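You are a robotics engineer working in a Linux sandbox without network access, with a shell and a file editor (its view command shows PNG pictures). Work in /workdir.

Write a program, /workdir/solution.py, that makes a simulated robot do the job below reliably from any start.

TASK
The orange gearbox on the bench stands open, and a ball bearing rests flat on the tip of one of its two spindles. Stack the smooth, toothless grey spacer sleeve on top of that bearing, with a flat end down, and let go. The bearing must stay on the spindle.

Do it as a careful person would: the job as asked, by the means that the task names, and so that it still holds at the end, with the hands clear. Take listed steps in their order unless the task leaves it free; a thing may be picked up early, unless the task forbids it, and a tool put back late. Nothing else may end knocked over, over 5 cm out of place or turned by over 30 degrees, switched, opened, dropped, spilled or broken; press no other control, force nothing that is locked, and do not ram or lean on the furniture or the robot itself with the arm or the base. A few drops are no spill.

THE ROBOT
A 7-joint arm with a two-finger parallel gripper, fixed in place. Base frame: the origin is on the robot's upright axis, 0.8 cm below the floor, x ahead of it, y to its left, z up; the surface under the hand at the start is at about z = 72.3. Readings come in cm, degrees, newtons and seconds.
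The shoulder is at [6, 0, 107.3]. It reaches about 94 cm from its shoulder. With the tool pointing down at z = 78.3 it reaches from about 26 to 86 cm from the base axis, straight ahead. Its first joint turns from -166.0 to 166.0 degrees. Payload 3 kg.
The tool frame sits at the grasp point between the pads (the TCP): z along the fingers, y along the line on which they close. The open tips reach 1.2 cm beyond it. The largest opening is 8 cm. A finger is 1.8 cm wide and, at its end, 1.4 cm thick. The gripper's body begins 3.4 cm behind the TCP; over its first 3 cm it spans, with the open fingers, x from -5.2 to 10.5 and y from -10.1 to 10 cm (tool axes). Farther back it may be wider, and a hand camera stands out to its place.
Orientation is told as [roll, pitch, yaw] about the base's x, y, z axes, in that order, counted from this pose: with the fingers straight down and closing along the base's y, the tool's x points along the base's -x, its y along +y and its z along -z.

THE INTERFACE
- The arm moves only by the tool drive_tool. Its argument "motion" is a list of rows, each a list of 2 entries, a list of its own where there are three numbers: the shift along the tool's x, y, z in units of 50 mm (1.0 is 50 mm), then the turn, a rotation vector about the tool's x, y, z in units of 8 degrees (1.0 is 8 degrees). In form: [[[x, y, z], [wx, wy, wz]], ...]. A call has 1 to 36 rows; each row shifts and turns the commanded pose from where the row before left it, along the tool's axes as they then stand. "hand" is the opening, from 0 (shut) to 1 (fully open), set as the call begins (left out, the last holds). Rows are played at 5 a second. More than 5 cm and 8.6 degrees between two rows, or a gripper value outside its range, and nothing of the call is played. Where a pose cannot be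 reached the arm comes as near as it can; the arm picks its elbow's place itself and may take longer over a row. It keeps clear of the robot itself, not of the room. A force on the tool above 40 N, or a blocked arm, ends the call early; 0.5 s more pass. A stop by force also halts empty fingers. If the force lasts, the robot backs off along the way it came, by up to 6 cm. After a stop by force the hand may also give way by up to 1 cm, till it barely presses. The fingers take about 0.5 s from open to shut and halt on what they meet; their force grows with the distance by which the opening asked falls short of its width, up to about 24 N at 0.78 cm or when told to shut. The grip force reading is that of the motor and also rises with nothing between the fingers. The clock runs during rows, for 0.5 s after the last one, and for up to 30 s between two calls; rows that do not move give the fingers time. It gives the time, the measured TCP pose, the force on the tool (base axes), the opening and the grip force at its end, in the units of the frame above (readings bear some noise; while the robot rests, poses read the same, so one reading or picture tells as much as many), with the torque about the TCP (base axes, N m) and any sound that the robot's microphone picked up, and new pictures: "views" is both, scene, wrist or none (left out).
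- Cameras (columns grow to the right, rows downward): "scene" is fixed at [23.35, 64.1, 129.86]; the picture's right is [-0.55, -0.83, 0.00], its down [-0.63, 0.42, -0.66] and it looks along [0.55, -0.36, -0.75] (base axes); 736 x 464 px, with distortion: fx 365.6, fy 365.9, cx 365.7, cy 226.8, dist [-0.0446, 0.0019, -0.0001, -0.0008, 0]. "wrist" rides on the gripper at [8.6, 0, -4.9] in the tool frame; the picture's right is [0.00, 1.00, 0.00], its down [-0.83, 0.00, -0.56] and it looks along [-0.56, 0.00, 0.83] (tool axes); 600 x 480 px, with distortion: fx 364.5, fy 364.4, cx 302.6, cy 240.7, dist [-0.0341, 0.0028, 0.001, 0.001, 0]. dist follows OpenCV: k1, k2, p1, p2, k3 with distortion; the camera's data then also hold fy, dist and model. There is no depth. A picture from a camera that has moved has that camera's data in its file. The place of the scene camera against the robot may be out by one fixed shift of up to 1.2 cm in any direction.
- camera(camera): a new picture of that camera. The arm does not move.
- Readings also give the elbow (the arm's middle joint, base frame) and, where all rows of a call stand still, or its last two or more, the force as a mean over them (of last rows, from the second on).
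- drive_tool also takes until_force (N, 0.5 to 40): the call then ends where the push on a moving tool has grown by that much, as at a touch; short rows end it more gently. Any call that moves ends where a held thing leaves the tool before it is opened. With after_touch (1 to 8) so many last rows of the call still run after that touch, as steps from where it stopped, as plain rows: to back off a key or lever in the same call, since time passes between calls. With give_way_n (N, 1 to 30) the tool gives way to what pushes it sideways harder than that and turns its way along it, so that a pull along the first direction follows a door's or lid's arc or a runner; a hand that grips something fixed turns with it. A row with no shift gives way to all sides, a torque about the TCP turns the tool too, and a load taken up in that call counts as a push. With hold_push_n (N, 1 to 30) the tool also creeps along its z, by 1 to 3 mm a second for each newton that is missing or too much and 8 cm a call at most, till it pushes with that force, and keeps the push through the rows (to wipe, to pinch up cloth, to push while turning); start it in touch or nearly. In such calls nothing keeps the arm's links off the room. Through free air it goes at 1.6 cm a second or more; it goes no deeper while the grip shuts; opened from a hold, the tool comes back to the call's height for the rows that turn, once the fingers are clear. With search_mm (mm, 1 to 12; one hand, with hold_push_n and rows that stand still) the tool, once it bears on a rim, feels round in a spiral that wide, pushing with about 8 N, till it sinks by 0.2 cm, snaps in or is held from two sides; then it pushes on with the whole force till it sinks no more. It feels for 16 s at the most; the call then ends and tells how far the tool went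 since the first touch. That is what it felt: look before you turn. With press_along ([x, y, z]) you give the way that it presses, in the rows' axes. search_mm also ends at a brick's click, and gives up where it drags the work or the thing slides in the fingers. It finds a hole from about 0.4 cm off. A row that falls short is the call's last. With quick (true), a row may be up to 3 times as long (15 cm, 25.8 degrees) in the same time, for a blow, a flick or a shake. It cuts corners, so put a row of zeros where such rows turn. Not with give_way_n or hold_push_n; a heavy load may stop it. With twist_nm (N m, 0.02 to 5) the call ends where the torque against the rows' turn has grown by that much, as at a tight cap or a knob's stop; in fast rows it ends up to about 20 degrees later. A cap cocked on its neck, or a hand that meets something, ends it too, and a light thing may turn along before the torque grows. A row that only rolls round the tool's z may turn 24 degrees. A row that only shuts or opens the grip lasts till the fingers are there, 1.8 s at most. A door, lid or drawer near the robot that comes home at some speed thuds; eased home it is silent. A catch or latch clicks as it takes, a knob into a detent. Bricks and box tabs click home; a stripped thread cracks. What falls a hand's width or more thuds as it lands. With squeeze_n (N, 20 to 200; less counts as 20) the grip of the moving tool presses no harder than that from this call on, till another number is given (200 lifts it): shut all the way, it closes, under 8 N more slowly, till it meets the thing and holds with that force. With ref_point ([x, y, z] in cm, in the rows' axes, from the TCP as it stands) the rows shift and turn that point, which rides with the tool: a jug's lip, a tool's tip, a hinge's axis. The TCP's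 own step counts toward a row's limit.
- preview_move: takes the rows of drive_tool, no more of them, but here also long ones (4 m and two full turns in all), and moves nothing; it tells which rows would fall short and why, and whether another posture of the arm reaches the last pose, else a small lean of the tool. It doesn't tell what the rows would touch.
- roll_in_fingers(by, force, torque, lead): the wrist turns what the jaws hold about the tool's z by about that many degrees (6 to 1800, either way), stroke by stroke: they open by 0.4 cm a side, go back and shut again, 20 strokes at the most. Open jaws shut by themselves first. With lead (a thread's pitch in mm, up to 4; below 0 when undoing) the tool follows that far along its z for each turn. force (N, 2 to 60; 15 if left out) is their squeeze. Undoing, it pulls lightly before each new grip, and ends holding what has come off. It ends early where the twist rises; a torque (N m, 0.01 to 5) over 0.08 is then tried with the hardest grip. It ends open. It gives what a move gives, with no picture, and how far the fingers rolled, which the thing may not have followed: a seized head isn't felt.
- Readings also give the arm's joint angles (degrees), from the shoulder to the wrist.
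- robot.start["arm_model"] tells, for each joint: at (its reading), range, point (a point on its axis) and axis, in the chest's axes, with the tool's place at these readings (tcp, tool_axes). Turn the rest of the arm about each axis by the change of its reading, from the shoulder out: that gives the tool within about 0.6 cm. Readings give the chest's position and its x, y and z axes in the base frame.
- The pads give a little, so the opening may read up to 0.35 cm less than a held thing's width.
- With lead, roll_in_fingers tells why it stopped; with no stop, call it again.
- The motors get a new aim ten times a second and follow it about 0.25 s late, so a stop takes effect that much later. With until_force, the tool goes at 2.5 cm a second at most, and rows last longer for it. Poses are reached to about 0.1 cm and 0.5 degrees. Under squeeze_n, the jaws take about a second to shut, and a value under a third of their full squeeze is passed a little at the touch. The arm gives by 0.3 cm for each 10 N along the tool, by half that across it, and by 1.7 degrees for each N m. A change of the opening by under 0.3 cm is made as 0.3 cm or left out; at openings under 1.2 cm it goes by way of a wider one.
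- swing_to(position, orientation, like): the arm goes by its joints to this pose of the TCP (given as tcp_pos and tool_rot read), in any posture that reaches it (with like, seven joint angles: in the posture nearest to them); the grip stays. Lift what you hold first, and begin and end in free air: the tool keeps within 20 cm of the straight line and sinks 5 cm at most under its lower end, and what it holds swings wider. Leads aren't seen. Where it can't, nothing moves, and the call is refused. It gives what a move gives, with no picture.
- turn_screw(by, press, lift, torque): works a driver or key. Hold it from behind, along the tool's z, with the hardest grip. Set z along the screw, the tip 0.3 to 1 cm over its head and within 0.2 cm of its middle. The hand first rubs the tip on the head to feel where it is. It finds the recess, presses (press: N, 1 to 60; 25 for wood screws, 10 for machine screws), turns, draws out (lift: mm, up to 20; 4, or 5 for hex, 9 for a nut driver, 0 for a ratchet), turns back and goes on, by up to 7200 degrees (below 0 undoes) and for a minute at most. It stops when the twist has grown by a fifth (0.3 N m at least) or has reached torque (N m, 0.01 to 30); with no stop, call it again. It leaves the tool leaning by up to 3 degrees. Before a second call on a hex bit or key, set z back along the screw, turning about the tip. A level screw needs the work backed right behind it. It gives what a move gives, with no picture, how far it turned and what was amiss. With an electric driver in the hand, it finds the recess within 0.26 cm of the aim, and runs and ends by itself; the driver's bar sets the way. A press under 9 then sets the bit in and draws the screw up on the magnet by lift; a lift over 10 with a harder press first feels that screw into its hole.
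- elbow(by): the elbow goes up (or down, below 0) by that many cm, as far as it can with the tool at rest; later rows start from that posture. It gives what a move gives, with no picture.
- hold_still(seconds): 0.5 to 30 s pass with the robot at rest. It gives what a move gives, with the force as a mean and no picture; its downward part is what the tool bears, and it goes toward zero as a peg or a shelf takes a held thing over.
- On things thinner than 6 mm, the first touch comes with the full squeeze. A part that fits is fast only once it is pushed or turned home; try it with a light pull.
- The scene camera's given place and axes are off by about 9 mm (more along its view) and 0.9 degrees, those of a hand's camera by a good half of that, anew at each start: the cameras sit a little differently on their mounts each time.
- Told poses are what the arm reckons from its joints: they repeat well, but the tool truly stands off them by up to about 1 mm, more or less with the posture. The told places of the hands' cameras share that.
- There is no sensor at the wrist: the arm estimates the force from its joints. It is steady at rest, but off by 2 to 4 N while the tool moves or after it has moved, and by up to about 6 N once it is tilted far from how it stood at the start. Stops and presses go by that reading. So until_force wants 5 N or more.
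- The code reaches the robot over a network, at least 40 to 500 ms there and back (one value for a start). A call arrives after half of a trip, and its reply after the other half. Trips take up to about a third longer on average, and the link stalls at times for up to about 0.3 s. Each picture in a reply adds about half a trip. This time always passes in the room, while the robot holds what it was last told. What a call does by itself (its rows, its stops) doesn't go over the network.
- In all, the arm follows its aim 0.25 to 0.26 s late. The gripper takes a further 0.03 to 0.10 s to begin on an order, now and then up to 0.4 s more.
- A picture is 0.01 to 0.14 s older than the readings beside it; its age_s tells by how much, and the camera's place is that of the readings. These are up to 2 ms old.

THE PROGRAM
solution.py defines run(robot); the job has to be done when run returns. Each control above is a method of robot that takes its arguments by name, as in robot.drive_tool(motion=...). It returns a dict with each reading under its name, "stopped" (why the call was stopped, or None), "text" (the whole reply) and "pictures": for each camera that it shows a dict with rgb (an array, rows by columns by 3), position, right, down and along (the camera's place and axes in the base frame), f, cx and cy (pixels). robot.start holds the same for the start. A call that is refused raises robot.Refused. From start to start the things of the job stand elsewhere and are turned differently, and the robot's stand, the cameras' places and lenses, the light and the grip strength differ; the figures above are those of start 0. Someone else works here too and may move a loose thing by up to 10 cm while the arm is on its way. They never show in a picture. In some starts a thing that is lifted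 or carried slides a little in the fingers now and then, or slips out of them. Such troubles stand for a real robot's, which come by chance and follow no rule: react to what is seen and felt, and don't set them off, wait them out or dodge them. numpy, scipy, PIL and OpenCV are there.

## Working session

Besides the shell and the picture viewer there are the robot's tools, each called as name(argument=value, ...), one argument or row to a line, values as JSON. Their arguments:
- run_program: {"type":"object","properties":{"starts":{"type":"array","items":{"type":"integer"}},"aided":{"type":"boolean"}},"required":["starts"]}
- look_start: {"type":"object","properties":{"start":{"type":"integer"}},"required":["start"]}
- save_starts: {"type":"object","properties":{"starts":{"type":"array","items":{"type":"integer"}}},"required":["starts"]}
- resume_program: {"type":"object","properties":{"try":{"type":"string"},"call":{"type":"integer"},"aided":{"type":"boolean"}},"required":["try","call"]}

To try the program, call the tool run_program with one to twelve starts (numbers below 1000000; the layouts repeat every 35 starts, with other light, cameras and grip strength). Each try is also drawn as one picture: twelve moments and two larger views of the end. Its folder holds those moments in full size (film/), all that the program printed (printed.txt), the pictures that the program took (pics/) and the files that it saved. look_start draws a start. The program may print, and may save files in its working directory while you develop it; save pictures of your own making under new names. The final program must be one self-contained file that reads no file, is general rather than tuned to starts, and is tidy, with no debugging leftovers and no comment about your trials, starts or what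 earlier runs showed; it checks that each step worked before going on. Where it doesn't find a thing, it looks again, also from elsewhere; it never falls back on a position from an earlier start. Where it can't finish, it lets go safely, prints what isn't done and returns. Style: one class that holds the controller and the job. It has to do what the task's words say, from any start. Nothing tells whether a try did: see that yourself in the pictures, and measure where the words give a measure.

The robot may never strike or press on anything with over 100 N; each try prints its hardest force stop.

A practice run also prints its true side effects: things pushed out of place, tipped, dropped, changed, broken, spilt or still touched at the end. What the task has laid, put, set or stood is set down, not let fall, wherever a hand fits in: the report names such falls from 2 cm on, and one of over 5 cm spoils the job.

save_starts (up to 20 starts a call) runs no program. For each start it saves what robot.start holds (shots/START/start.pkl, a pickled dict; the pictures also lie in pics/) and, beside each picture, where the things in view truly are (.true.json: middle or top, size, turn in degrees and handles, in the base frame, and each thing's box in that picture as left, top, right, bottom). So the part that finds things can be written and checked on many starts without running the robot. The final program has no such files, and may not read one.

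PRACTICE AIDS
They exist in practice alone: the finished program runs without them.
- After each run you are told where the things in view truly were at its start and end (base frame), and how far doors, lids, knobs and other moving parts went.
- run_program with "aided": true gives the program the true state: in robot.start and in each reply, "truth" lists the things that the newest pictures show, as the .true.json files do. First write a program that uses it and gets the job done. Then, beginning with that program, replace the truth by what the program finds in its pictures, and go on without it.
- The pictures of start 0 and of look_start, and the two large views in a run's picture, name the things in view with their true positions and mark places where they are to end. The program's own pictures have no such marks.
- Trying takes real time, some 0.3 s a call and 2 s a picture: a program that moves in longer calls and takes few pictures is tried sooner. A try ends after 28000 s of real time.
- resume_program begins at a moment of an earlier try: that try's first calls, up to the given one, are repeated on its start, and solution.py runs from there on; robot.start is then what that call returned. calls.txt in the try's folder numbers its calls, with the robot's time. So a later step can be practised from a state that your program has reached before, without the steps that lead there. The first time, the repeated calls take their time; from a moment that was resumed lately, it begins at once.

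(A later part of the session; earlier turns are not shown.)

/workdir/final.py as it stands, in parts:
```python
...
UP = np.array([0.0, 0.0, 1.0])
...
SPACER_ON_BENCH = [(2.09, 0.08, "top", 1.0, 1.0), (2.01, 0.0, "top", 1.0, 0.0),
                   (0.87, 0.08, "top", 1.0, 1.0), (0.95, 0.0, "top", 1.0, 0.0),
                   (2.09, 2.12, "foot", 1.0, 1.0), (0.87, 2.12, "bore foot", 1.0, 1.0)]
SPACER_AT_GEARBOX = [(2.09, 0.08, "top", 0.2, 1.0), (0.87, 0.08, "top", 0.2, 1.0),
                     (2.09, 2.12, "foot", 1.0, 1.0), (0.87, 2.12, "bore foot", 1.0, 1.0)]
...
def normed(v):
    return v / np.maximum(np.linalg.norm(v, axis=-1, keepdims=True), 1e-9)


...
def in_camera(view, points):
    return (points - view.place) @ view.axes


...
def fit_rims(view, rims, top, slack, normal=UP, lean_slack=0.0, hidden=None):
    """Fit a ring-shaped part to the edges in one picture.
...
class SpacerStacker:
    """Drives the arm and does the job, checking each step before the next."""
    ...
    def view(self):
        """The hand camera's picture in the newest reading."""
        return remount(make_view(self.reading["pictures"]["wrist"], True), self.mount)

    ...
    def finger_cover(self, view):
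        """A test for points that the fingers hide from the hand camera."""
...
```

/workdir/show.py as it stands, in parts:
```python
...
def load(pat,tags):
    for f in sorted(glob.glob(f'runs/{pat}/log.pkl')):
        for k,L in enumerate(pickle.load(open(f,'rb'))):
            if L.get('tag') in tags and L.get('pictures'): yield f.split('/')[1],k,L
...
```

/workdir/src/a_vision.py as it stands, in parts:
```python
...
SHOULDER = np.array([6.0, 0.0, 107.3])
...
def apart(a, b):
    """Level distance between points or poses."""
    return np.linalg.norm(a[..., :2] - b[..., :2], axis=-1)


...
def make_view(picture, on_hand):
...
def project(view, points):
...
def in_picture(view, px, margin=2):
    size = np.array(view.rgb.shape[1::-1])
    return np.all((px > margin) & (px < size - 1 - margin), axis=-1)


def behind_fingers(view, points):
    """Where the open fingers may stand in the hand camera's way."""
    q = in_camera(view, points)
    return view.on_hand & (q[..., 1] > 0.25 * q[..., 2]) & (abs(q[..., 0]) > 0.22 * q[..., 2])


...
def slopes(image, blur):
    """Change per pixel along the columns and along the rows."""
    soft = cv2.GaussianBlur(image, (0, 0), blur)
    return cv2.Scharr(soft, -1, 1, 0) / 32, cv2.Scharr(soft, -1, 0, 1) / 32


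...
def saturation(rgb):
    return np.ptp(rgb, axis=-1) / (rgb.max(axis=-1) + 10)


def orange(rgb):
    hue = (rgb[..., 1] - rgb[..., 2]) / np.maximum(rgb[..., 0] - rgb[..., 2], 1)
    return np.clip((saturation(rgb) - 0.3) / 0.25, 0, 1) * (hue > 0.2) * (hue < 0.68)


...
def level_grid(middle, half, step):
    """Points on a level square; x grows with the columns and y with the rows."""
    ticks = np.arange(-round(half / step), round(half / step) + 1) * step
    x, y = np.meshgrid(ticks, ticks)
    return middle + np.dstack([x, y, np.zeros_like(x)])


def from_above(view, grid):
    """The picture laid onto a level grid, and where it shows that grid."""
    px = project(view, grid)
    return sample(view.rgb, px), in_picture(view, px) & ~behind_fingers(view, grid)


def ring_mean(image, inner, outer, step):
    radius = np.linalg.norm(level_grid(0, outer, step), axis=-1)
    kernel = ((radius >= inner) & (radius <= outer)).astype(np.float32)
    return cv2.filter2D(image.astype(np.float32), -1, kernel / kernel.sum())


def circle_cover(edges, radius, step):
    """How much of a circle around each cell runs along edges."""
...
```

View /tmp/a.png

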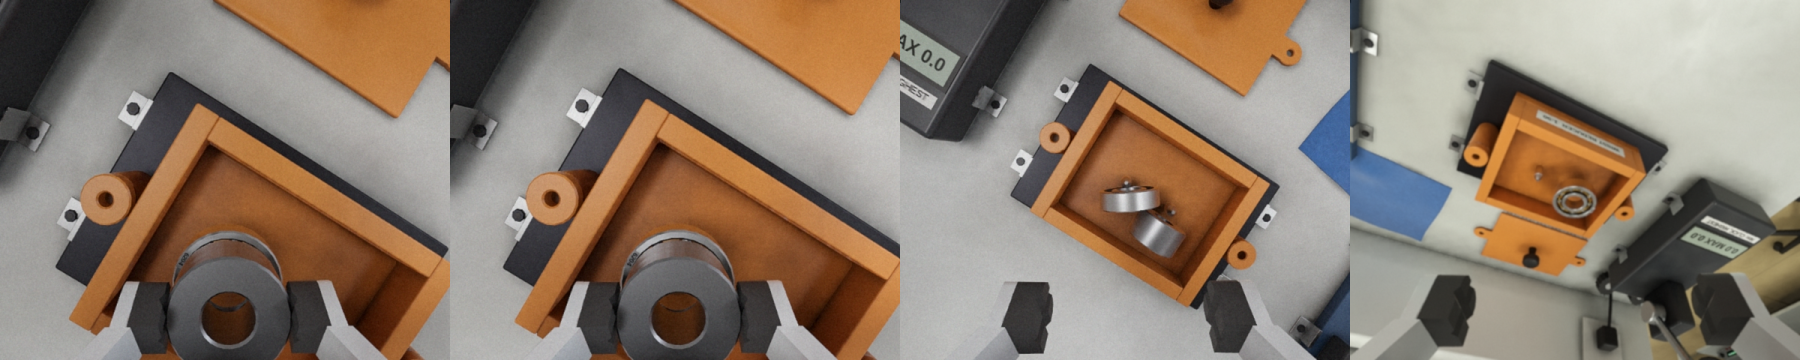

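```bash
cd /workdir
cat > t7.py <<'E'
import sys,pickle,time,glob; sys.path.insert(0,'.')
from final import *
import final
def job(l):
    j=SpacerStacker.__new__(SpacerStacker); j.reading=l; j.mount=l['mount']; return j
def cases(pats):
    for d in sorted(sum([glob.glob('runs/'+p) for p in pats],[])):
        try: LOG=pickle.load(open(d+'/log.pkl','rb')); F=pickle.load(open(d+'/fits.pkl','rb'))
        except Exception: continue
        seen=set()
        for f in F:
            if f['key']!='spacer': continue
            l=LOG[f['k']]
            if 'pick' in f['who']: 
                v=job(l).view(); q0=in_camera(v,f['top']); n0=UP@v.axes
            elif f['k'] not in seen and (f['who']=='stack' or 'measure_held' in f['who']):
                seen.add(f['k']); yield d[5:],f['k'],l,q0,n0,f
if __name__=='__main__':
    C=list(cases(['009*','01*']))
    ALL=[(2.09, 0.08, "top", 0.2, 1.0), (0.87, 0.08, "top", 0.2, 1.0),(2.09, 2.12, "foot", 1.0, 1.0), (0.87, 2.12, "bore foot", 1.0, 1.0)]
    for name,rims in (('gear',SPACER_AT_GEARBOX),('bench',SPACER_ON_BENCH),('mix',ALL+[(2.01, 0.0, "top", 1.0, 0.0),(0.95, 0.0, "top", 1.0, 0.0)])):
        E=[]
        for d,k,l,q0,n0,f0 in C:
            j=job(l); v=j.view(); g=v.place+v.axes@q0
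            f=fit_rims(v,rims,g,(.25,.4),UP,.05,j.finger_cover(v))
            if np.linalg.norm(f.top-g)<.25: E.append(np.r_[np.degrees(f.normal@v.axes-n0)[:2],in_camera(v,f.top)-q0,f.support])
        E=np.array(E); print(name,len(E),E.mean(0).round(2),E.std(0).round(2)); print(E[:,:2].T.round(1))
    for d in sorted(glob.glob('runs/009*')+glob.glob('runs/01*')):
        LOG=pickle.load(open(d+'/log.pkl','rb')); o=[]
        for f in pickle.load(open(d+'/fits.pkl','rb')):
            if 'lower' in f['who']:
                s=normed(f['top']-job(LOG[f['k']]).view().place); a=f['moved']@s; o.append('%.3f/%.2f'%(np.linalg.norm(f['moved']-a*s),a))
        if o: print(d[5:],*o,end=' | ')
E
python3 t7.py; python3 - <<'E'
import pickle
for l in pickle.load(open('/workdir/runs/011_start1/log.pkl','rb'))[16:25]:
    print(l['clock'],l['tcp_pos'],l['tool_rot'],l['gripper_force'],l['wrist_torque'],[(t['centre'],t['tilt'],t['foot_top_z']) for t in l['truth'] if 'bearing' in t['name']] if l.get('pictures') else '')
E
```

```text
gear 11 [ 0.03 -0.09  0.06  0.01  0.04  0.95] [0.31 0.28 0.09 0.02 0.04 0.04]
[[-0.6 -0.5  0.1  0.3  0.3  0.1  0.1 -0.   0.5  0.2 -0.2]
 [-0.3  0.1  0.  -0.2 -0.1 -0.2  0.  -0.  -0.6 -0.2  0.5]]
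bench 11 [-0.31  0.17  0.05  0.01 -0.01  0.91] [0.6  0.28 0.09 0.02 0.05 0.05]
[[-0.8 -0.8  0.2 -0.  -0.1 -0.   0.2 -1.3  0.3  0.2 -1.3]
 [ 0.1  0.3  0.1  0.1  0.4 -0.1  0.4  0.3 -0.5  0.5  0.3]]
mix 11 [-0.12  0.17  0.06  0.01 -0.    0.89] [0.7  0.2  0.09 0.02 0.04 0.07]
[[-0.8 -0.8 -0.1 -0.1  0.6 -0.1  0.  -1.2  1.   0.9 -0.7]
 [ 0.1  0.3  0.1  0.1  0.3 -0.   0.4  0.3 -0.3  0.3  0.4]]
009_start0 0.005/0.01 0.007/-0.02 | 009_start4 0.004/-0.00 0.003/-0.00 | 010_start13 0.011/-0.08 0.014/-0.08 | 010_start2 0.006/0.01 0.007/0.02 | 010_start30 0.005/-0.02 0.006/-0.03 | 010_start8 0.005/-0.02 0.001/-0.03 | 010_start9 0.003/-0.02 0.001/-0.03 | 011_start1 0.136/0.04 0.135/0.05 | 011_start15 0.012/-0.05 0.009/-0.03 | 011_start30 0.003/-0.00 0.001/-0.04 | 011_start9 0.013/-0.05 0.016/-0.05 | 64.2 [31.63, 51.57, 74.39] [0.5, 30.0, 35.9] 0.0 [-0.01, 0.08, 0.18] [([31.6, 51.5, 73.6], 0, [72.4, 74.7]), ([77.1, 36.5, 79.2], 0, [78.5, 79.9])]
66.5 [31.62, 51.57, 74.38] [0.5, 30.0, 35.9] 41.3 [0.02, 0.1, 0.17] 
75.0 [65.51, 37.75, 83.76] [0.0, 29.8, -153.0] 41.9 [-0.29, 0.14, -0.07] [([65.6, 37.8, 82.9], 0, [81.8, 84.1]), ([77.1, 36.5, 79.2], 0, [78.5, 79.9])]
76.6 [65.52, 37.76, 83.71] [0.0, 29.8, -153.0] 41.9 [-0.23, 0.17, 0.01] [([65.6, 37.8, 82.9], 0, [81.8, 84.0]), ([77.1, 36.5, 79.2], 0, [78.5, 79.9])]
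80.6 [77.01, 36.53, 82.55] [0.9, 30.3, -152.6] 41.5 [0.01, 0.11, 0.0] [([77.1, 36.6, 81.5], 2, [80.3, 82.7]), ([77.1, 36.5, 79.2], 0, [78.5, 79.9])]
85.4 [76.92, 36.5, 82.09] [0.9, 30.3, -152.6] 42.4 [0.09, 0.13, 0.09] 
87.9 [76.94, 36.47, 82.09] [0.4, 30.2, -152.9] 42.4 [-0.12, 0.31, -0.05] 
89.1 [76.94, 36.47, 82.09] [0.4, 30.2, -152.9] 41.9 [-0.12, 0.32, -0.05] [([77.1, 36.5, 81.1], 2, [79.9, 82.2]), ([77.1, 36.6, 79.3], 2, [78.5, 80.1])]
91.5 [76.95, 36.47, 82.09] [0.4, 30.2, -152.9] 0.2 [-0.13, 0.3, -0.06] 
```

```bash
cd /workdir && cat > t8.py <<'E'
import sys,pickle,json,glob,collections; sys.path.insert(0,'src')
from a_vision import *
import os
def build():
    items=[]
    for d in sorted(glob.glob('shots/*')):
        s=pickle.load(open(d+'/start.pkl','rb')); T={}
        for c in ('scene','wrist'): T.update({t['name']:t for t in json.load(open(f'{d}/pics/000_{c}.true.json'))['things']})
        if 'ball bearing' in T:
            for c in ('scene','wrist'): items.append((d[6:],c,make_view(s['pictures'][c],c=='wrist'),np.array(T['ball bearing']['centre'])+.7*UP))
    for d in sorted(glob.glob('runs/00[789]*')+glob.glob('runs/01*')):
        if not os.path.exists(d+'/log.pkl'): continue
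        LOG=pickle.load(open(d+'/log.pkl','rb')); B=[t for l in LOG for t in l.get('truth',[]) if 'ball' in t['name']]
        if not B: continue
        B=np.array(B[0]['centre'])+.7*UP
        for l in LOG[1:]:
            if l.get('pictures') and 'wrist' in l['pictures'] and l['clock']<27 and l['tcp_pos'][2]>90:
                items.append((d[5:],'far' if l['tcp_pos'][2]>105 else 'near',make_view(l['pictures']['wrist'],True),B))
    return items
def old(view,middle,half):
    step = 0.25
    grid = level_grid(middle, half, step)
    rgb, shown = from_above(view, grid)
    steel = np.clip((0.55 - saturation(rgb)) / 0.35, 0, 1) * np.clip(rgb[..., 2] / 40 - 1, 0, 1)
    around = ring_mean(orange(rgb) * shown, 2.7, 4.6, step) / (ring_mean(shown, 2.7, 4.6, step) + 0.05)
    return ring_mean(steel * shown, 1.9, 2.4, step) * np.clip(2 * around - 0.9, 0, 1)*shown,grid,step
def new(view,middle,half):
    step = 0.2
    grid = level_grid(middle, half, step)
    rgb, shown = from_above(view, grid)
    gx,gy=slopes(np.log(rgb[...,2]+25),.6)
    edges = np.array([gx * gx - gy * gy, 2 * gx * gy]) / (gx*gx+gy*gy + 0.03 ** 2)
    around = ring_mean(orange(rgb) * shown, 2.7, 4.6, step) / (ring_mean(shown, 2.7, 4.6, step) + 0.05)
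    return circle_cover(edges,2.4,step)*circle_cover(edges,.95,step)*np.clip(2.5 * around - 0.8, 0, 1)*shown,grid,step
if __name__=='__main__':
  items=build()
  for fn in (old,new):
    P=collections.defaultdict(list);N=collections.defaultdict(list)
    for n,tag,v,B in items:
        s,g,step=fn(v,np.array([6,0,79.5]),96); s=s*(apart(g,SHOULDER)<96); near=apart(g,B)<4.5
        if in_picture(v,project(v,B),20) and not behind_fingers(v,B): P[tag].append((round(float(s[near].max()),2),n))
        N[tag].append((round(float(s[~near].max()),2),n))
    for tag in P: print(fn.__name__,tag,len(P[tag]),'med',np.median([p[0] for p in P[tag]]),'low',sorted(P[tag])[:5],'FALSE',sorted(N[tag])[::-1][:3])
E
python3 t8.py
```

```text
old scene 29 med 0.74 low [(0.02, '33'), (0.08, '13'), (0.25, '22'), (0.3, '3'), (0.33, '15')] FALSE [(0.66, '18'), (0.48, '15'), (0.47, '3')]
old wrist 10 med 0.87 low [(0.6, '10'), (0.77, '6'), (0.8, '11'), (0.84, '20'), (0.84, '29')] FALSE [(0.56, '23'), (0.42, '14'), (0.41, '0')]
old near 66 med 0.7 low [(0.41, '010_start9'), (0.42, '011_start9'), (0.43, '009_start0'), (0.44, '008_start7'), (0.44, '010_start9')] FALSE [(0.28, '010_start9'), (0.27, '010_start9'), (0.27, '010_start9')]
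old far 17 med 0.81 low [(0.51, '010_start30'), (0.52, '009_start30'), (0.59, '010_start30'), (0.6, '011_start30'), (0.61, '011_start30')] FALSE [(0.31, '009_start30'), (0.29, '010_start8'), (0.28, '011_start30')]
new scene 29 med 0.71 low [(0.02, '33'), (0.06, '22'), (0.09, '3'), (0.1, '13'), (0.18, '15')] FALSE [(0.61, '18'), (0.46, '15'), (0.3, '33')]
new wrist 10 med 0.6699999999999999 low [(0.52, '20'), (0.56, '10'), (0.56, '19'), (0.61, '29'), (0.64, '11')] FALSE [(0.16, '5'), (0.16, '21'), (0.15, '18')]
new near 66 med 0.87 low [(0.63, '008_start7'), (0.66, '008_start25'), (0.68, '008_start7'), (0.69, '008_start25'), (0.7, '011_start23')] FALSE [(0.15, '011_start30'), (0.14, '011_start30'), (0.13, '008_start7')]
new far 17 med 0.73 low [(0.55, '010_start30'), (0.56, '011_start30'), (0.57, '011_start30'), (0.58, '009_start30'), (0.62, '010_start2')] FALSE [(0.2, '011_start23'), (0.2, '010_start13'), (0.2, '009_start0')]
```

```bash
cd /workdir && cat src/a_vision.py
```

```text
"""Stack the spacer sleeve on the bearing that balances on a gearbox spindle.

Lengths are in cm and angles in degrees, in the robot's base frame. A tool pose
is [x, y, z, roll, pitch, yaw]. The hand's turn is its yaw counted from the
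arm's direction: at 0 the camera is on the robot's side, at 180 on the far side.
"""
from types import SimpleNamespace

import cv2
import numpy as np
from scipy import ndimage
from scipy.linalg import block_diag
from scipy.optimize import least_squares
from scipy.sparse import coo_matrix
from scipy.sparse.csgraph import dijkstra
from scipy.spatial.transform import Rotation

UP = np.array([0.0, 0.0, 1.0])

# The robot.
SHOULDER = np.array([6.0, 0.0, 107.3])
NOMINAL_BENCH = 72.0    # only aims the first looks; the height is then measured
GRIP_TILT = 30.0        # gives the reach to the gearbox, with the camera looking down
TIP_CLEARANCE = 0.45    # fingertips over the bench while they grip
AJAR = 0.7              # an opening that just clears the spacer
FINGER_POINTS = np.array([(x, side * y, z) for x in (-0.9, 0.0, 0.9) for side in (-1, 1)
                          for y in (3.0, 3.7, 4.4) for z in (1.2, 0.0, -1.2)])
BODY_POINTS = np.array([(x, y, -3.4) for x in np.linspace(-5.2, 10.5, 16) for y in range(-10, 11)])

# The parts. A rim is (radius, depth under the top face, kind, weight of the
# brightness step, weight of the orange-to-grey step).
SPACER_R, SPACER_H, SPACER_BORE = 2.1, 2.2, 0.9
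BEARING_HEIGHT, WALL_HEIGHT = 7.5, 6.0      # tops of the bearing and the gearbox, over its foot
SPACER_ON_BENCH = [(2.09, 0.08, "top", 1.0, 1.0), (2.01, 0.0, "top", 1.0, 0.0),
                   (0.87, 0.08, "top", 1.0, 1.0), (0.95, 0.0, "top", 1.0, 0.0),
                   (2.09, 2.12, "foot", 1.0, 1.0), (0.87, 2.12, "bore foot", 1.0, 1.0)]
SPACER_AT_GEARBOX = [(2.09, 0.08, "top", 0.2, 1.0), (0.87, 0.08, "top", 0.2, 1.0),
                     (2.09, 2.12, "foot", 1.0, 1.0), (0.87, 2.12, "bore foot", 1.0, 1.0)]
BEARING = [(2.34, 0.06, "top", 0.2, 1.0), (2.0, 0.0, "top", 1.0, 1.0),
           (1.35, 0.0, "top", 1.0, 1.0), (1.0, 0.06, "top", 0.2, 1.0)]

# The job.
MAP_STEP = 0.25         # cell size of the maps of bare bench
CARRY_HEIGHT = 6.0      # TCP over the bench on the way to the gearbox
HOVER_HEIGHT = 3.7      # TCP over the bearing before the spacer is lowered
GUARD = 12.0            # newtons at which a move near other things is stopped
MOST_PICKS = 15


# ------------------------------------------------------------------ geometry

def unit(degrees):
    """Level unit vector(s) for the given direction(s)."""
    a = np.radians(degrees)
    return np.stack([np.cos(a), np.sin(a), np.zeros_like(a)], axis=-1)


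def direction(vector):
    return np.degrees(np.arctan2(vector[1], vector[0]))


def normed(v):
    return v / np.maximum(np.linalg.norm(v, axis=-1, keepdims=True), 1e-9)


def at_height(place, z):
    """A point or a pose, moved to the height z."""
    return np.r_[place[:2], z, place[3:]]


def raised(place, by):
    return at_height(place, place[2] + by)


def apart(a, b):
    """Level distance between points or poses."""
    return np.linalg.norm(a[..., :2] - b[..., :2], axis=-1)


def azimuth(place):
    return direction(place[:3] - SHOULDER)


def pose_at(point, turn, tilt=GRIP_TILT):
    return np.r_[point, 0.0, tilt, azimuth(point) + turn]


def face_axes(normal):
    """Two unit vectors that span the face with the given normal."""
    return np.eye(3)[:2] - np.outer(normal[:2], normal + UP) / (1 + normal[2])


def rotation(pose):
    return Rotation.from_euler("xyz", pose[3:], degrees=True)


def tool_axes(pose):
    return rotation(pose).as_matrix() * [-1.0, 1.0, -1.0]


def to_polar(pose):
    """[distance from the shoulder, azimuth, z, roll, pitch, turn] of a pose."""
    turn = (pose[5] - azimuth(pose) + 135) % 360 - 135
    return np.r_[apart(pose, SHOULDER), azimuth(pose), pose[2:5], turn]


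def from_polar(polar):
    return np.r_[(SHOULDER + polar[0] * unit(polar[1]))[:2], polar[2:5], polar[5] + polar[1]]


def rows_through(pose, goals, step):
    """drive_tool rows that lead round the robot from a pose through the goals."""
    rows = []
    for goal in goals:
        start, end = to_polar(pose), to_polar(goal)
        out, swing, up, roll, pitch, turn = end - start
        way = np.linalg.norm([out, np.radians(swing) * max(start[0], end[0]), up])
        count = np.ceil(max(1, way / step, np.linalg.norm([roll, pitch, turn + swing]) / 7))
        for polar in np.linspace(start, end, int(count) + 1)[1:]:
            following, axes = from_polar(polar), tool_axes(pose)
            twist = Rotation.from_matrix(axes.T @ tool_axes(following)).as_rotvec(degrees=True)
            rows.append([((following - pose)[:3] @ axes / 5).tolist(), (twist / 8).tolist()])
            pose = following
    return rows


def turn_range(place):
    """The turns that the tilted hand can take low over the bench at a place."""
    distance = apart(place, SHOULDER)
    return (np.interp(distance, [55, 63, 73, 80], [-70, 10, 100, 170]),
            np.interp(distance, [48, 62], [120, 200]))


# ------------------------------------------------------------------- cameras

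def make_view(picture, on_hand):
    axes = np.array([picture[k] for k in ("right", "down", "along")], float).T
    place = np.array(picture["position"], float)
    return SimpleNamespace(
        rgb=np.asarray(picture["rgb"], np.float32), on_hand=on_hand,
        told_axes=axes, told_place=place, axes=axes, place=place,
        focal=np.array([picture["f"], picture.get("fy", picture["f"])]),
        middle=np.array([picture["cx"], picture["cy"]]),
        dist=np.array(picture.get("dist", np.zeros(5)), float))


def remount(view, mount):
    """Correct a hand camera's told pose by the shift and turn on its mount."""
    view.place = view.told_place + view.told_axes @ mount[:3]
    view.axes = view.told_axes @ Rotation.from_rotvec(mount[3:]).as_matrix()
    return view


def in_camera(view, points):
    return (points - view.place) @ view.axes


def project(view, points):
    q = in_camera(view, points)
    x, y = (np.clip(q[..., i] / np.maximum(q[..., 2], 1e-3), -1.5, 1.5) for i in (0, 1))
    k1, k2, p1, p2, k3 = view.dist
    r2 = x * x + y * y
    gain = 1 + r2 * (k1 + r2 * (k2 + r2 * k3))
    bent = np.stack([x * gain + 2 * p1 * x * y + p2 * (r2 + 2 * x * x),
                     y * gain + 2 * p2 * x * y + p1 * (r2 + 2 * y * y)], axis=-1)
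    return bent * view.focal + view.middle


def in_picture(view, px, margin=2):
    size = np.array(view.rgb.shape[1::-1])
    return np.all((px > margin) & (px < size - 1 - margin), axis=-1)


def behind_fingers(view, points):
    """Where the open fingers may stand in the hand camera's way."""
    q = in_camera(view, points)
    return view.on_hand & (q[..., 1] > 0.25 * q[..., 2]) & (abs(q[..., 0]) > 0.22 * q[..., 2])


def sample(image, px):
    return cv2.remap(image, px.astype(np.float32), None, cv2.INTER_LINEAR,
                     borderMode=cv2.BORDER_REPLICATE)


def slopes(image, blur):
    """Change per pixel along the columns and along the rows."""
    soft = cv2.GaussianBlur(image, (0, 0), blur)
    return cv2.Scharr(soft, -1, 1, 0) / 32, cv2.Scharr(soft, -1, 0, 1) / 32


def tones(rgb):
    """Brightness and warmth (orange against grey) as two channels."""
    return np.dstack([rgb @ np.float32([0.3, 0.59, 0.11]), rgb[..., 0] - rgb[..., 2]])


def lightness(rgb):
    return np.log(rgb.mean(axis=-1) + 25)


def saturation(rgb):
    return np.ptp(rgb, axis=-1) / (rgb.max(axis=-1) + 10)


def orange(rgb):
    hue = (rgb[..., 1] - rgb[..., 2]) / np.maximum(rgb[..., 0] - rgb[..., 2], 1)
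    return np.clip((saturation(rgb) - 0.3) / 0.25, 0, 1) * (hue > 0.2) * (hue < 0.68)


def solve_mount(sightings):
    """The hand camera's mount error and the place of the one point it has sighted.

    A sighting is a view and that point in the view's own axes.
    """
    def misfit(x):
        errors = [x[:6] / [0.3, 0.3, 0.8, 0.008, 0.008, 0.008], [x[9] / 0.005]]
        for view, seen in sightings:
            miss = in_camera(remount(view, x[:6]), x[6:9]) - seen * (1 + x[9])
            sight, distance = normed(seen), np.linalg.norm(seen)
            errors.append((miss - sight * (miss @ sight)) / (0.015 + 0.0012 * distance))
            errors.append([miss @ sight / (0.02 + 0.0004 * distance ** 2)])
        return np.concatenate(errors)

    view, seen = sightings[-1]
    x = least_squares(misfit, np.r_[np.zeros(6), view.place + view.axes @ seen, 0.0]).x
    return x[:6], x[6:9]


# --------------------------------------------------------------- rim fitting

def rim_points(state, rims, angles):
    """Points on the rims, and their outward directions.

    state: the middle of the top face, then its normal.
    """
    normal = normed(state[3:])
    out = np.dstack([np.cos(angles), np.sin(angles)]) @ face_axes(normal)
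    points = np.concatenate([state[:3] + rim[0] * out - rim[1] * normal for rim in rims])
    return points, np.concatenate([out] * len(rims))


def rim_profiles(view, gradients, state, spread, rims, offsets, hidden):
    """Edge strength across each visible arc, and how the arcs move with the state."""
    arcs, each = 20, 7
    angles = np.arange(arcs * each).reshape(arcs, each) * 2 * np.pi / (arcs * each)
    points, out = rim_points(state, rims, angles)
    px = project(view, points)
    along = normed(project(view, rim_points(state, rims, angles + 0.01)[0]) - px)
    across = along[..., ::-1] * [1, -1]
    kind = np.repeat([rim[2] for rim in rims], arcs)[:, None]
    ray, offset = normed(view.place - points), points - state[:3]
    crossing = offset - ray * (offset @ state[3:] / np.maximum(ray @ state[3:], 1e-3))[..., None]
    seen = in_picture(view, px, 3)
    seen &= (kind != "foot") | ((out * ray).sum(-1) > 0.08)
    seen &= (kind != "bore foot") | (np.linalg.norm(crossing, axis=-1) < SPACER_BORE - 0.15)
    if hidden is not None:
        seen &= ~hidden(points)
    keep = seen.all(axis=1)
    moves = np.stack([((project(view, rim_points(state + 0.01 * way, rims, angles)[0]) - px)
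                       * across).sum(-1).mean(-1) / 0.01 for way in spread.T], axis=-1)
    probes = (px[:, :, None] + across[:, :, None] * offsets[:, None]).reshape(-1, len(offsets), 2)
    steps = sum(sample(g, probes).reshape(*px.shape[:2], -1, 2) * across[..., i, None, None]
                for i, g in enumerate(gradients)).mean(axis=1)
    weights = np.repeat([rim[3:] for rim in rims], arcs, axis=0)[:, None]
    return np.linalg.norm(steps * weights, axis=-1)[keep], moves[keep]


def vote_on_edges(strength, moves, offsets, change, width):
    """The step, found by a narrowing random search, that lays most arcs on edges."""
    rng = np.random.default_rng(0)
    votes = strength / (ndimage.maximum_filter1d(strength, 80, axis=1) + 1.5)
    best = np.zeros((1, 5))
    for size, blur, kept in ((1.0, 20, 150), (0.2, 12, 60), (0.08, 5, 20), (0.03, 2, 1)):
        tried = best[rng.integers(len(best), size=5000)] + rng.normal(0, width * size, (5000, 5))
        tried = np.vstack([best, tried])
        index = np.clip((tried @ moves.T - offsets[0]) * 10 + 0.5, 0, len(offsets) - 1).astype(int)
        score = ndimage.gaussian_filter1d(votes, blur, axis=1)[np.arange(len(votes)), index]
        best = tried[np.argsort(0.2 * ((change + tried) ** 2).sum(1) - score.sum(1))[:kept]]
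    return best[0]


def settle_on_edges(strength, moves, offsets, change):
    """The step that lays the arcs on their nearest edges, and the share that agree."""
    crest = strength >= ndimage.maximum_filter1d(strength, 15, axis=1)
    peak = np.argmax(crest * strength * np.exp(-0.5 * (offsets / 1.5) ** 2), axis=1)
    height = strength[np.arange(len(peak)), peak]
    cap = np.maximum(strength - 0.7 * height[:, None], 0) * (abs(offsets - offsets[peak, None]) < 1.5)
    shift = (cap * offsets).sum(axis=1) / (cap.sum(axis=1) + 1e-9)
    trust = height / (height + 2.0) / 0.4
    step = least_squares(lambda d: np.r_[(moves @ d - shift) * trust, change + d],
                         np.zeros(5), loss="cauchy", f_scale=1.5).x
    return step, np.mean((abs(moves @ step - shift) < 1.5) & (height > 1.0))


def fit_rims(view, rims, top, slack, normal=UP, lean_slack=0.0, hidden=None):
    """Fit a ring-shaped part to the edges in one picture.

    top and normal are where its top face is expected; slack is how far off it
    may be (across the line of sight, along it). The result's support is the
    share of the arcs in view that lie on an edge.
    """
    gradients = slopes(tones(view.rgb), 0.7)
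    guess = np.r_[top, normal]
    sight = normed(top - view.place)
    spread = block_diag(slack[0] * np.eye(3) + (slack[1] - slack[0]) * np.outer(sight, sight),
                        lean_slack * face_axes(normal).T)
    reach = 6 + 2 * slack[0] * view.focal[0] / np.linalg.norm(top - view.place)
    offsets = np.arange(-reach, reach, 0.1)
    change, support = np.zeros(5), 0.0
    for width in (1.0, 0.5, 0.0, 0.0):
        state = guess + spread @ change
        strength, moves = rim_profiles(view, gradients, state, spread, rims, offsets, hidden)
        if len(strength) < 8:
            break
        if width:
            step = vote_on_edges(strength, moves, offsets, change, width)
        else:
            step, support = settle_on_edges(strength, moves, offsets, change)
        change = change + step
    state = guess + spread @ change
    return SimpleNamespace(top=state[:3], normal=normed(state[3:]), support=support)


def spacer_middle(fit):
    return fit.top - fit.normal * SPACER_H / 2


def lean(normal):
    """How far a face is from level."""
    return np.degrees(np.arccos(min(normal[2], 1.0)))


# ----------------------------------------------------------- maps from above

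def level_grid(middle, half, step):
    """Points on a level square; x grows with the columns and y with the rows."""
    ticks = np.arange(-round(half / step), round(half / step) + 1) * step
    x, y = np.meshgrid(ticks, ticks)
    return middle + np.dstack([x, y, np.zeros_like(x)])


def from_above(view, grid):
    """The picture laid onto a level grid, and where it shows that grid."""
    px = project(view, grid)
    return sample(view.rgb, px), in_picture(view, px) & ~behind_fingers(view, grid)


def ring_mean(image, inner, outer, step):
    radius = np.linalg.norm(level_grid(0, outer, step), axis=-1)
    kernel = ((radius >= inner) & (radius <= outer)).astype(np.float32)
    return cv2.filter2D(image.astype(np.float32), -1, kernel / kernel.sum())


def circle_cover(edges, radius, step):
    """How much of a circle around each cell runs along edges."""
    offset = level_grid(0, radius + 0.4, step)
    band = np.exp(-0.5 * ((np.linalg.norm(offset, axis=-1) - radius) / 0.08) ** 2)
    turn = 2 * np.arctan2(offset[..., 1], offset[..., 0])
    cover = sum(cv2.filter2D(part, -1, (band * wave(turn) / band.sum()).astype(np.float32))
                for part, wave in zip(edges, (np.cos, np.sin)))
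    return np.maximum(cover, 0)


def peaks(score, grid, step, reach):
    """(score, place) wherever a score has a clear peak within reach, best first."""
    top = (score >= ndimage.maximum_filter(score, int(4 / step))) & (score > 0.35)
    found = sorted(zip(score[top], grid[top]), key=lambda peak: -peak[0])
    return [peak for peak in found if 15 < apart(peak[1], SHOULDER) < reach]


def bearing_candidates(view, middle, half):
    """Places of grey rings of the bearing's size with orange around them."""
    step = 0.25
    grid = level_grid(middle, half, step)
    rgb, shown = from_above(view, grid)
    steel = np.clip((0.55 - saturation(rgb)) / 0.35, 0, 1) * np.clip(rgb[..., 2] / 40 - 1, 0, 1)
    around = ring_mean(orange(rgb) * shown, 2.7, 4.6, step) / (ring_mean(shown, 2.7, 4.6, step) + 0.05)
    score = ring_mean(steel * shown, 1.9, 2.4, step) * np.clip(2 * around - 0.9, 0, 1)
    return [place for _, place in peaks(score * shown, grid, step, 96)]


def spacer_candidates(view, bench, normal):
    """(score, place, normal) of plain grey faces with the spacer's rim and bore."""
    step, along = 0.125, view.axes[:, 2]
    height = bench + SPACER_H * normal[2] + SPACER_R * np.linalg.norm(normal[:2])
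    distance = (height - view.place[2]) / along[2]
    face = face_axes(normal)
    slanted = face - np.outer(face[:, 2] / along[2], along)
    grid = view.place + distance * along + level_grid(0, min(distance, 45), step)[..., :2] @ slanted
    px = project(view, grid)
    rgb = sample(view.rgb, px)
    light = lightness(rgb)
    gx, gy = slopes(light, 0.8)
    slope = np.hypot(gx, gy)
    edges = np.array([gx * gx - gy * gy, 2 * gx * gy]) / (slope ** 2 + 0.012 ** 2)
    hollow = ring_mean(light, 1.15, 1.85, step) - ring_mean(light, 0.5, 0.8, step)
    rough = ring_mean(slope, 1.35, 1.65, step) / (ring_mean(slope, 0.75, 1.05, step) + 1e-3)
    score = (circle_cover(edges, SPACER_R, step) * circle_cover(edges, SPACER_BORE, step)
             * np.clip(0.3 + 2 * hollow, 0, 1) * np.clip(1.5 - 4 * rough, 0, 1)
             * np.clip(3 - 10 * ring_mean(saturation(rgb), 1.15, 1.85, step), 0, 1))
    return [(*peak, normal) for peak in peaks(score * in_picture(view, px, 5), grid, step, 86)]


def spot_spacer(view, bench):
    """The fit of the spacer in a view, be it flat, leaning or on its side, or None."""
    fits = [fit_rims(view, SPACER_ON_BENCH, place, (0.3, 0.5))
            for _, place, _ in spacer_candidates(view, bench, UP)[:1]]
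    if not fits or fits[0].support < 0.7:
        normals = [np.sin(tilt) * unit(toward) + np.cos(tilt) * UP
                   for tilt, count in zip(np.radians([22, 42, 62, 90]), (8, 12, 16, 24))
                   for toward in np.arange(count) * 360 / count]
        found = [candidate for normal in normals if -normal @ view.axes[:, 2] > 0.35
                 for candidate in spacer_candidates(view, bench, normal)]
        fits += [fit_rims(view, SPACER_ON_BENCH, place, (0.3, 0.5), normal, 0.15)
                 for _, place, normal in sorted(found, key=lambda peak: -peak[0])[:8]]
    return max((fit for fit in fits if fit.support > 0.55), key=lambda fit: fit.support, default=None)


def bare_bench(view, grid):
    """Which cells of a map show nothing but the plain bench top."""
    rgb, shown = from_above(view, grid)
    light = lightness(rgb)
    plain = shown & (np.hypot(*slopes(light, 0.7)) < 0.035) & (saturation(rgb) < 0.2)
    if not plain.any():
        return plain
    tint = cv2.GaussianBlur(np.log((rgb[..., 0] + 25) / (rgb[..., 2] + 25)), (0, 0), 1)
    plain &= abs(tint - np.median(tint[plain])) < 0.08
    plain &= light > np.percentile(light[shown], 70) - 0.5
    disc = cv2.getStructuringElement(cv2.MORPH_ELLIPSE, (9, 9))
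    patches, _ = ndimage.label(cv2.morphologyEx(np.uint8(plain), cv2.MORPH_OPEN, disc))
    return (patches > 0) & (np.bincount(patches.ravel())[patches] * MAP_STEP ** 2 > 25)


def lowest_cell(cost):
    return np.unravel_index(np.argmin(cost), cost.shape)


def cheapest_path(cost, start, end):
    """The cells (row, column) of the cheapest way across a map."""
    cells = np.arange(cost.size).reshape(cost.shape)
    steps = ((0, 1), (1, 0), (1, 1), (1, -1))
    here = np.tile(cells[1:-1, 1:-1].ravel(), len(steps))
    there = np.concatenate([np.roll(cells, step, (0, 1))[1:-1, 1:-1].ravel() for step in steps])
    length = np.repeat(np.linalg.norm(steps, axis=1), len(here) // len(steps))
    graph = coo_matrix((length * (cost.flat[here] + cost.flat[there]), (here, there)), (cost.size,) * 2)
    _, before = dijkstra(graph.tocsr(), False, cells[end], return_predecessors=True)
    path = [cells[start]]
    while before[path[-1]] >= 0:
        path.append(before[path[-1]])
    return np.unravel_index(path, cost.shape)
```

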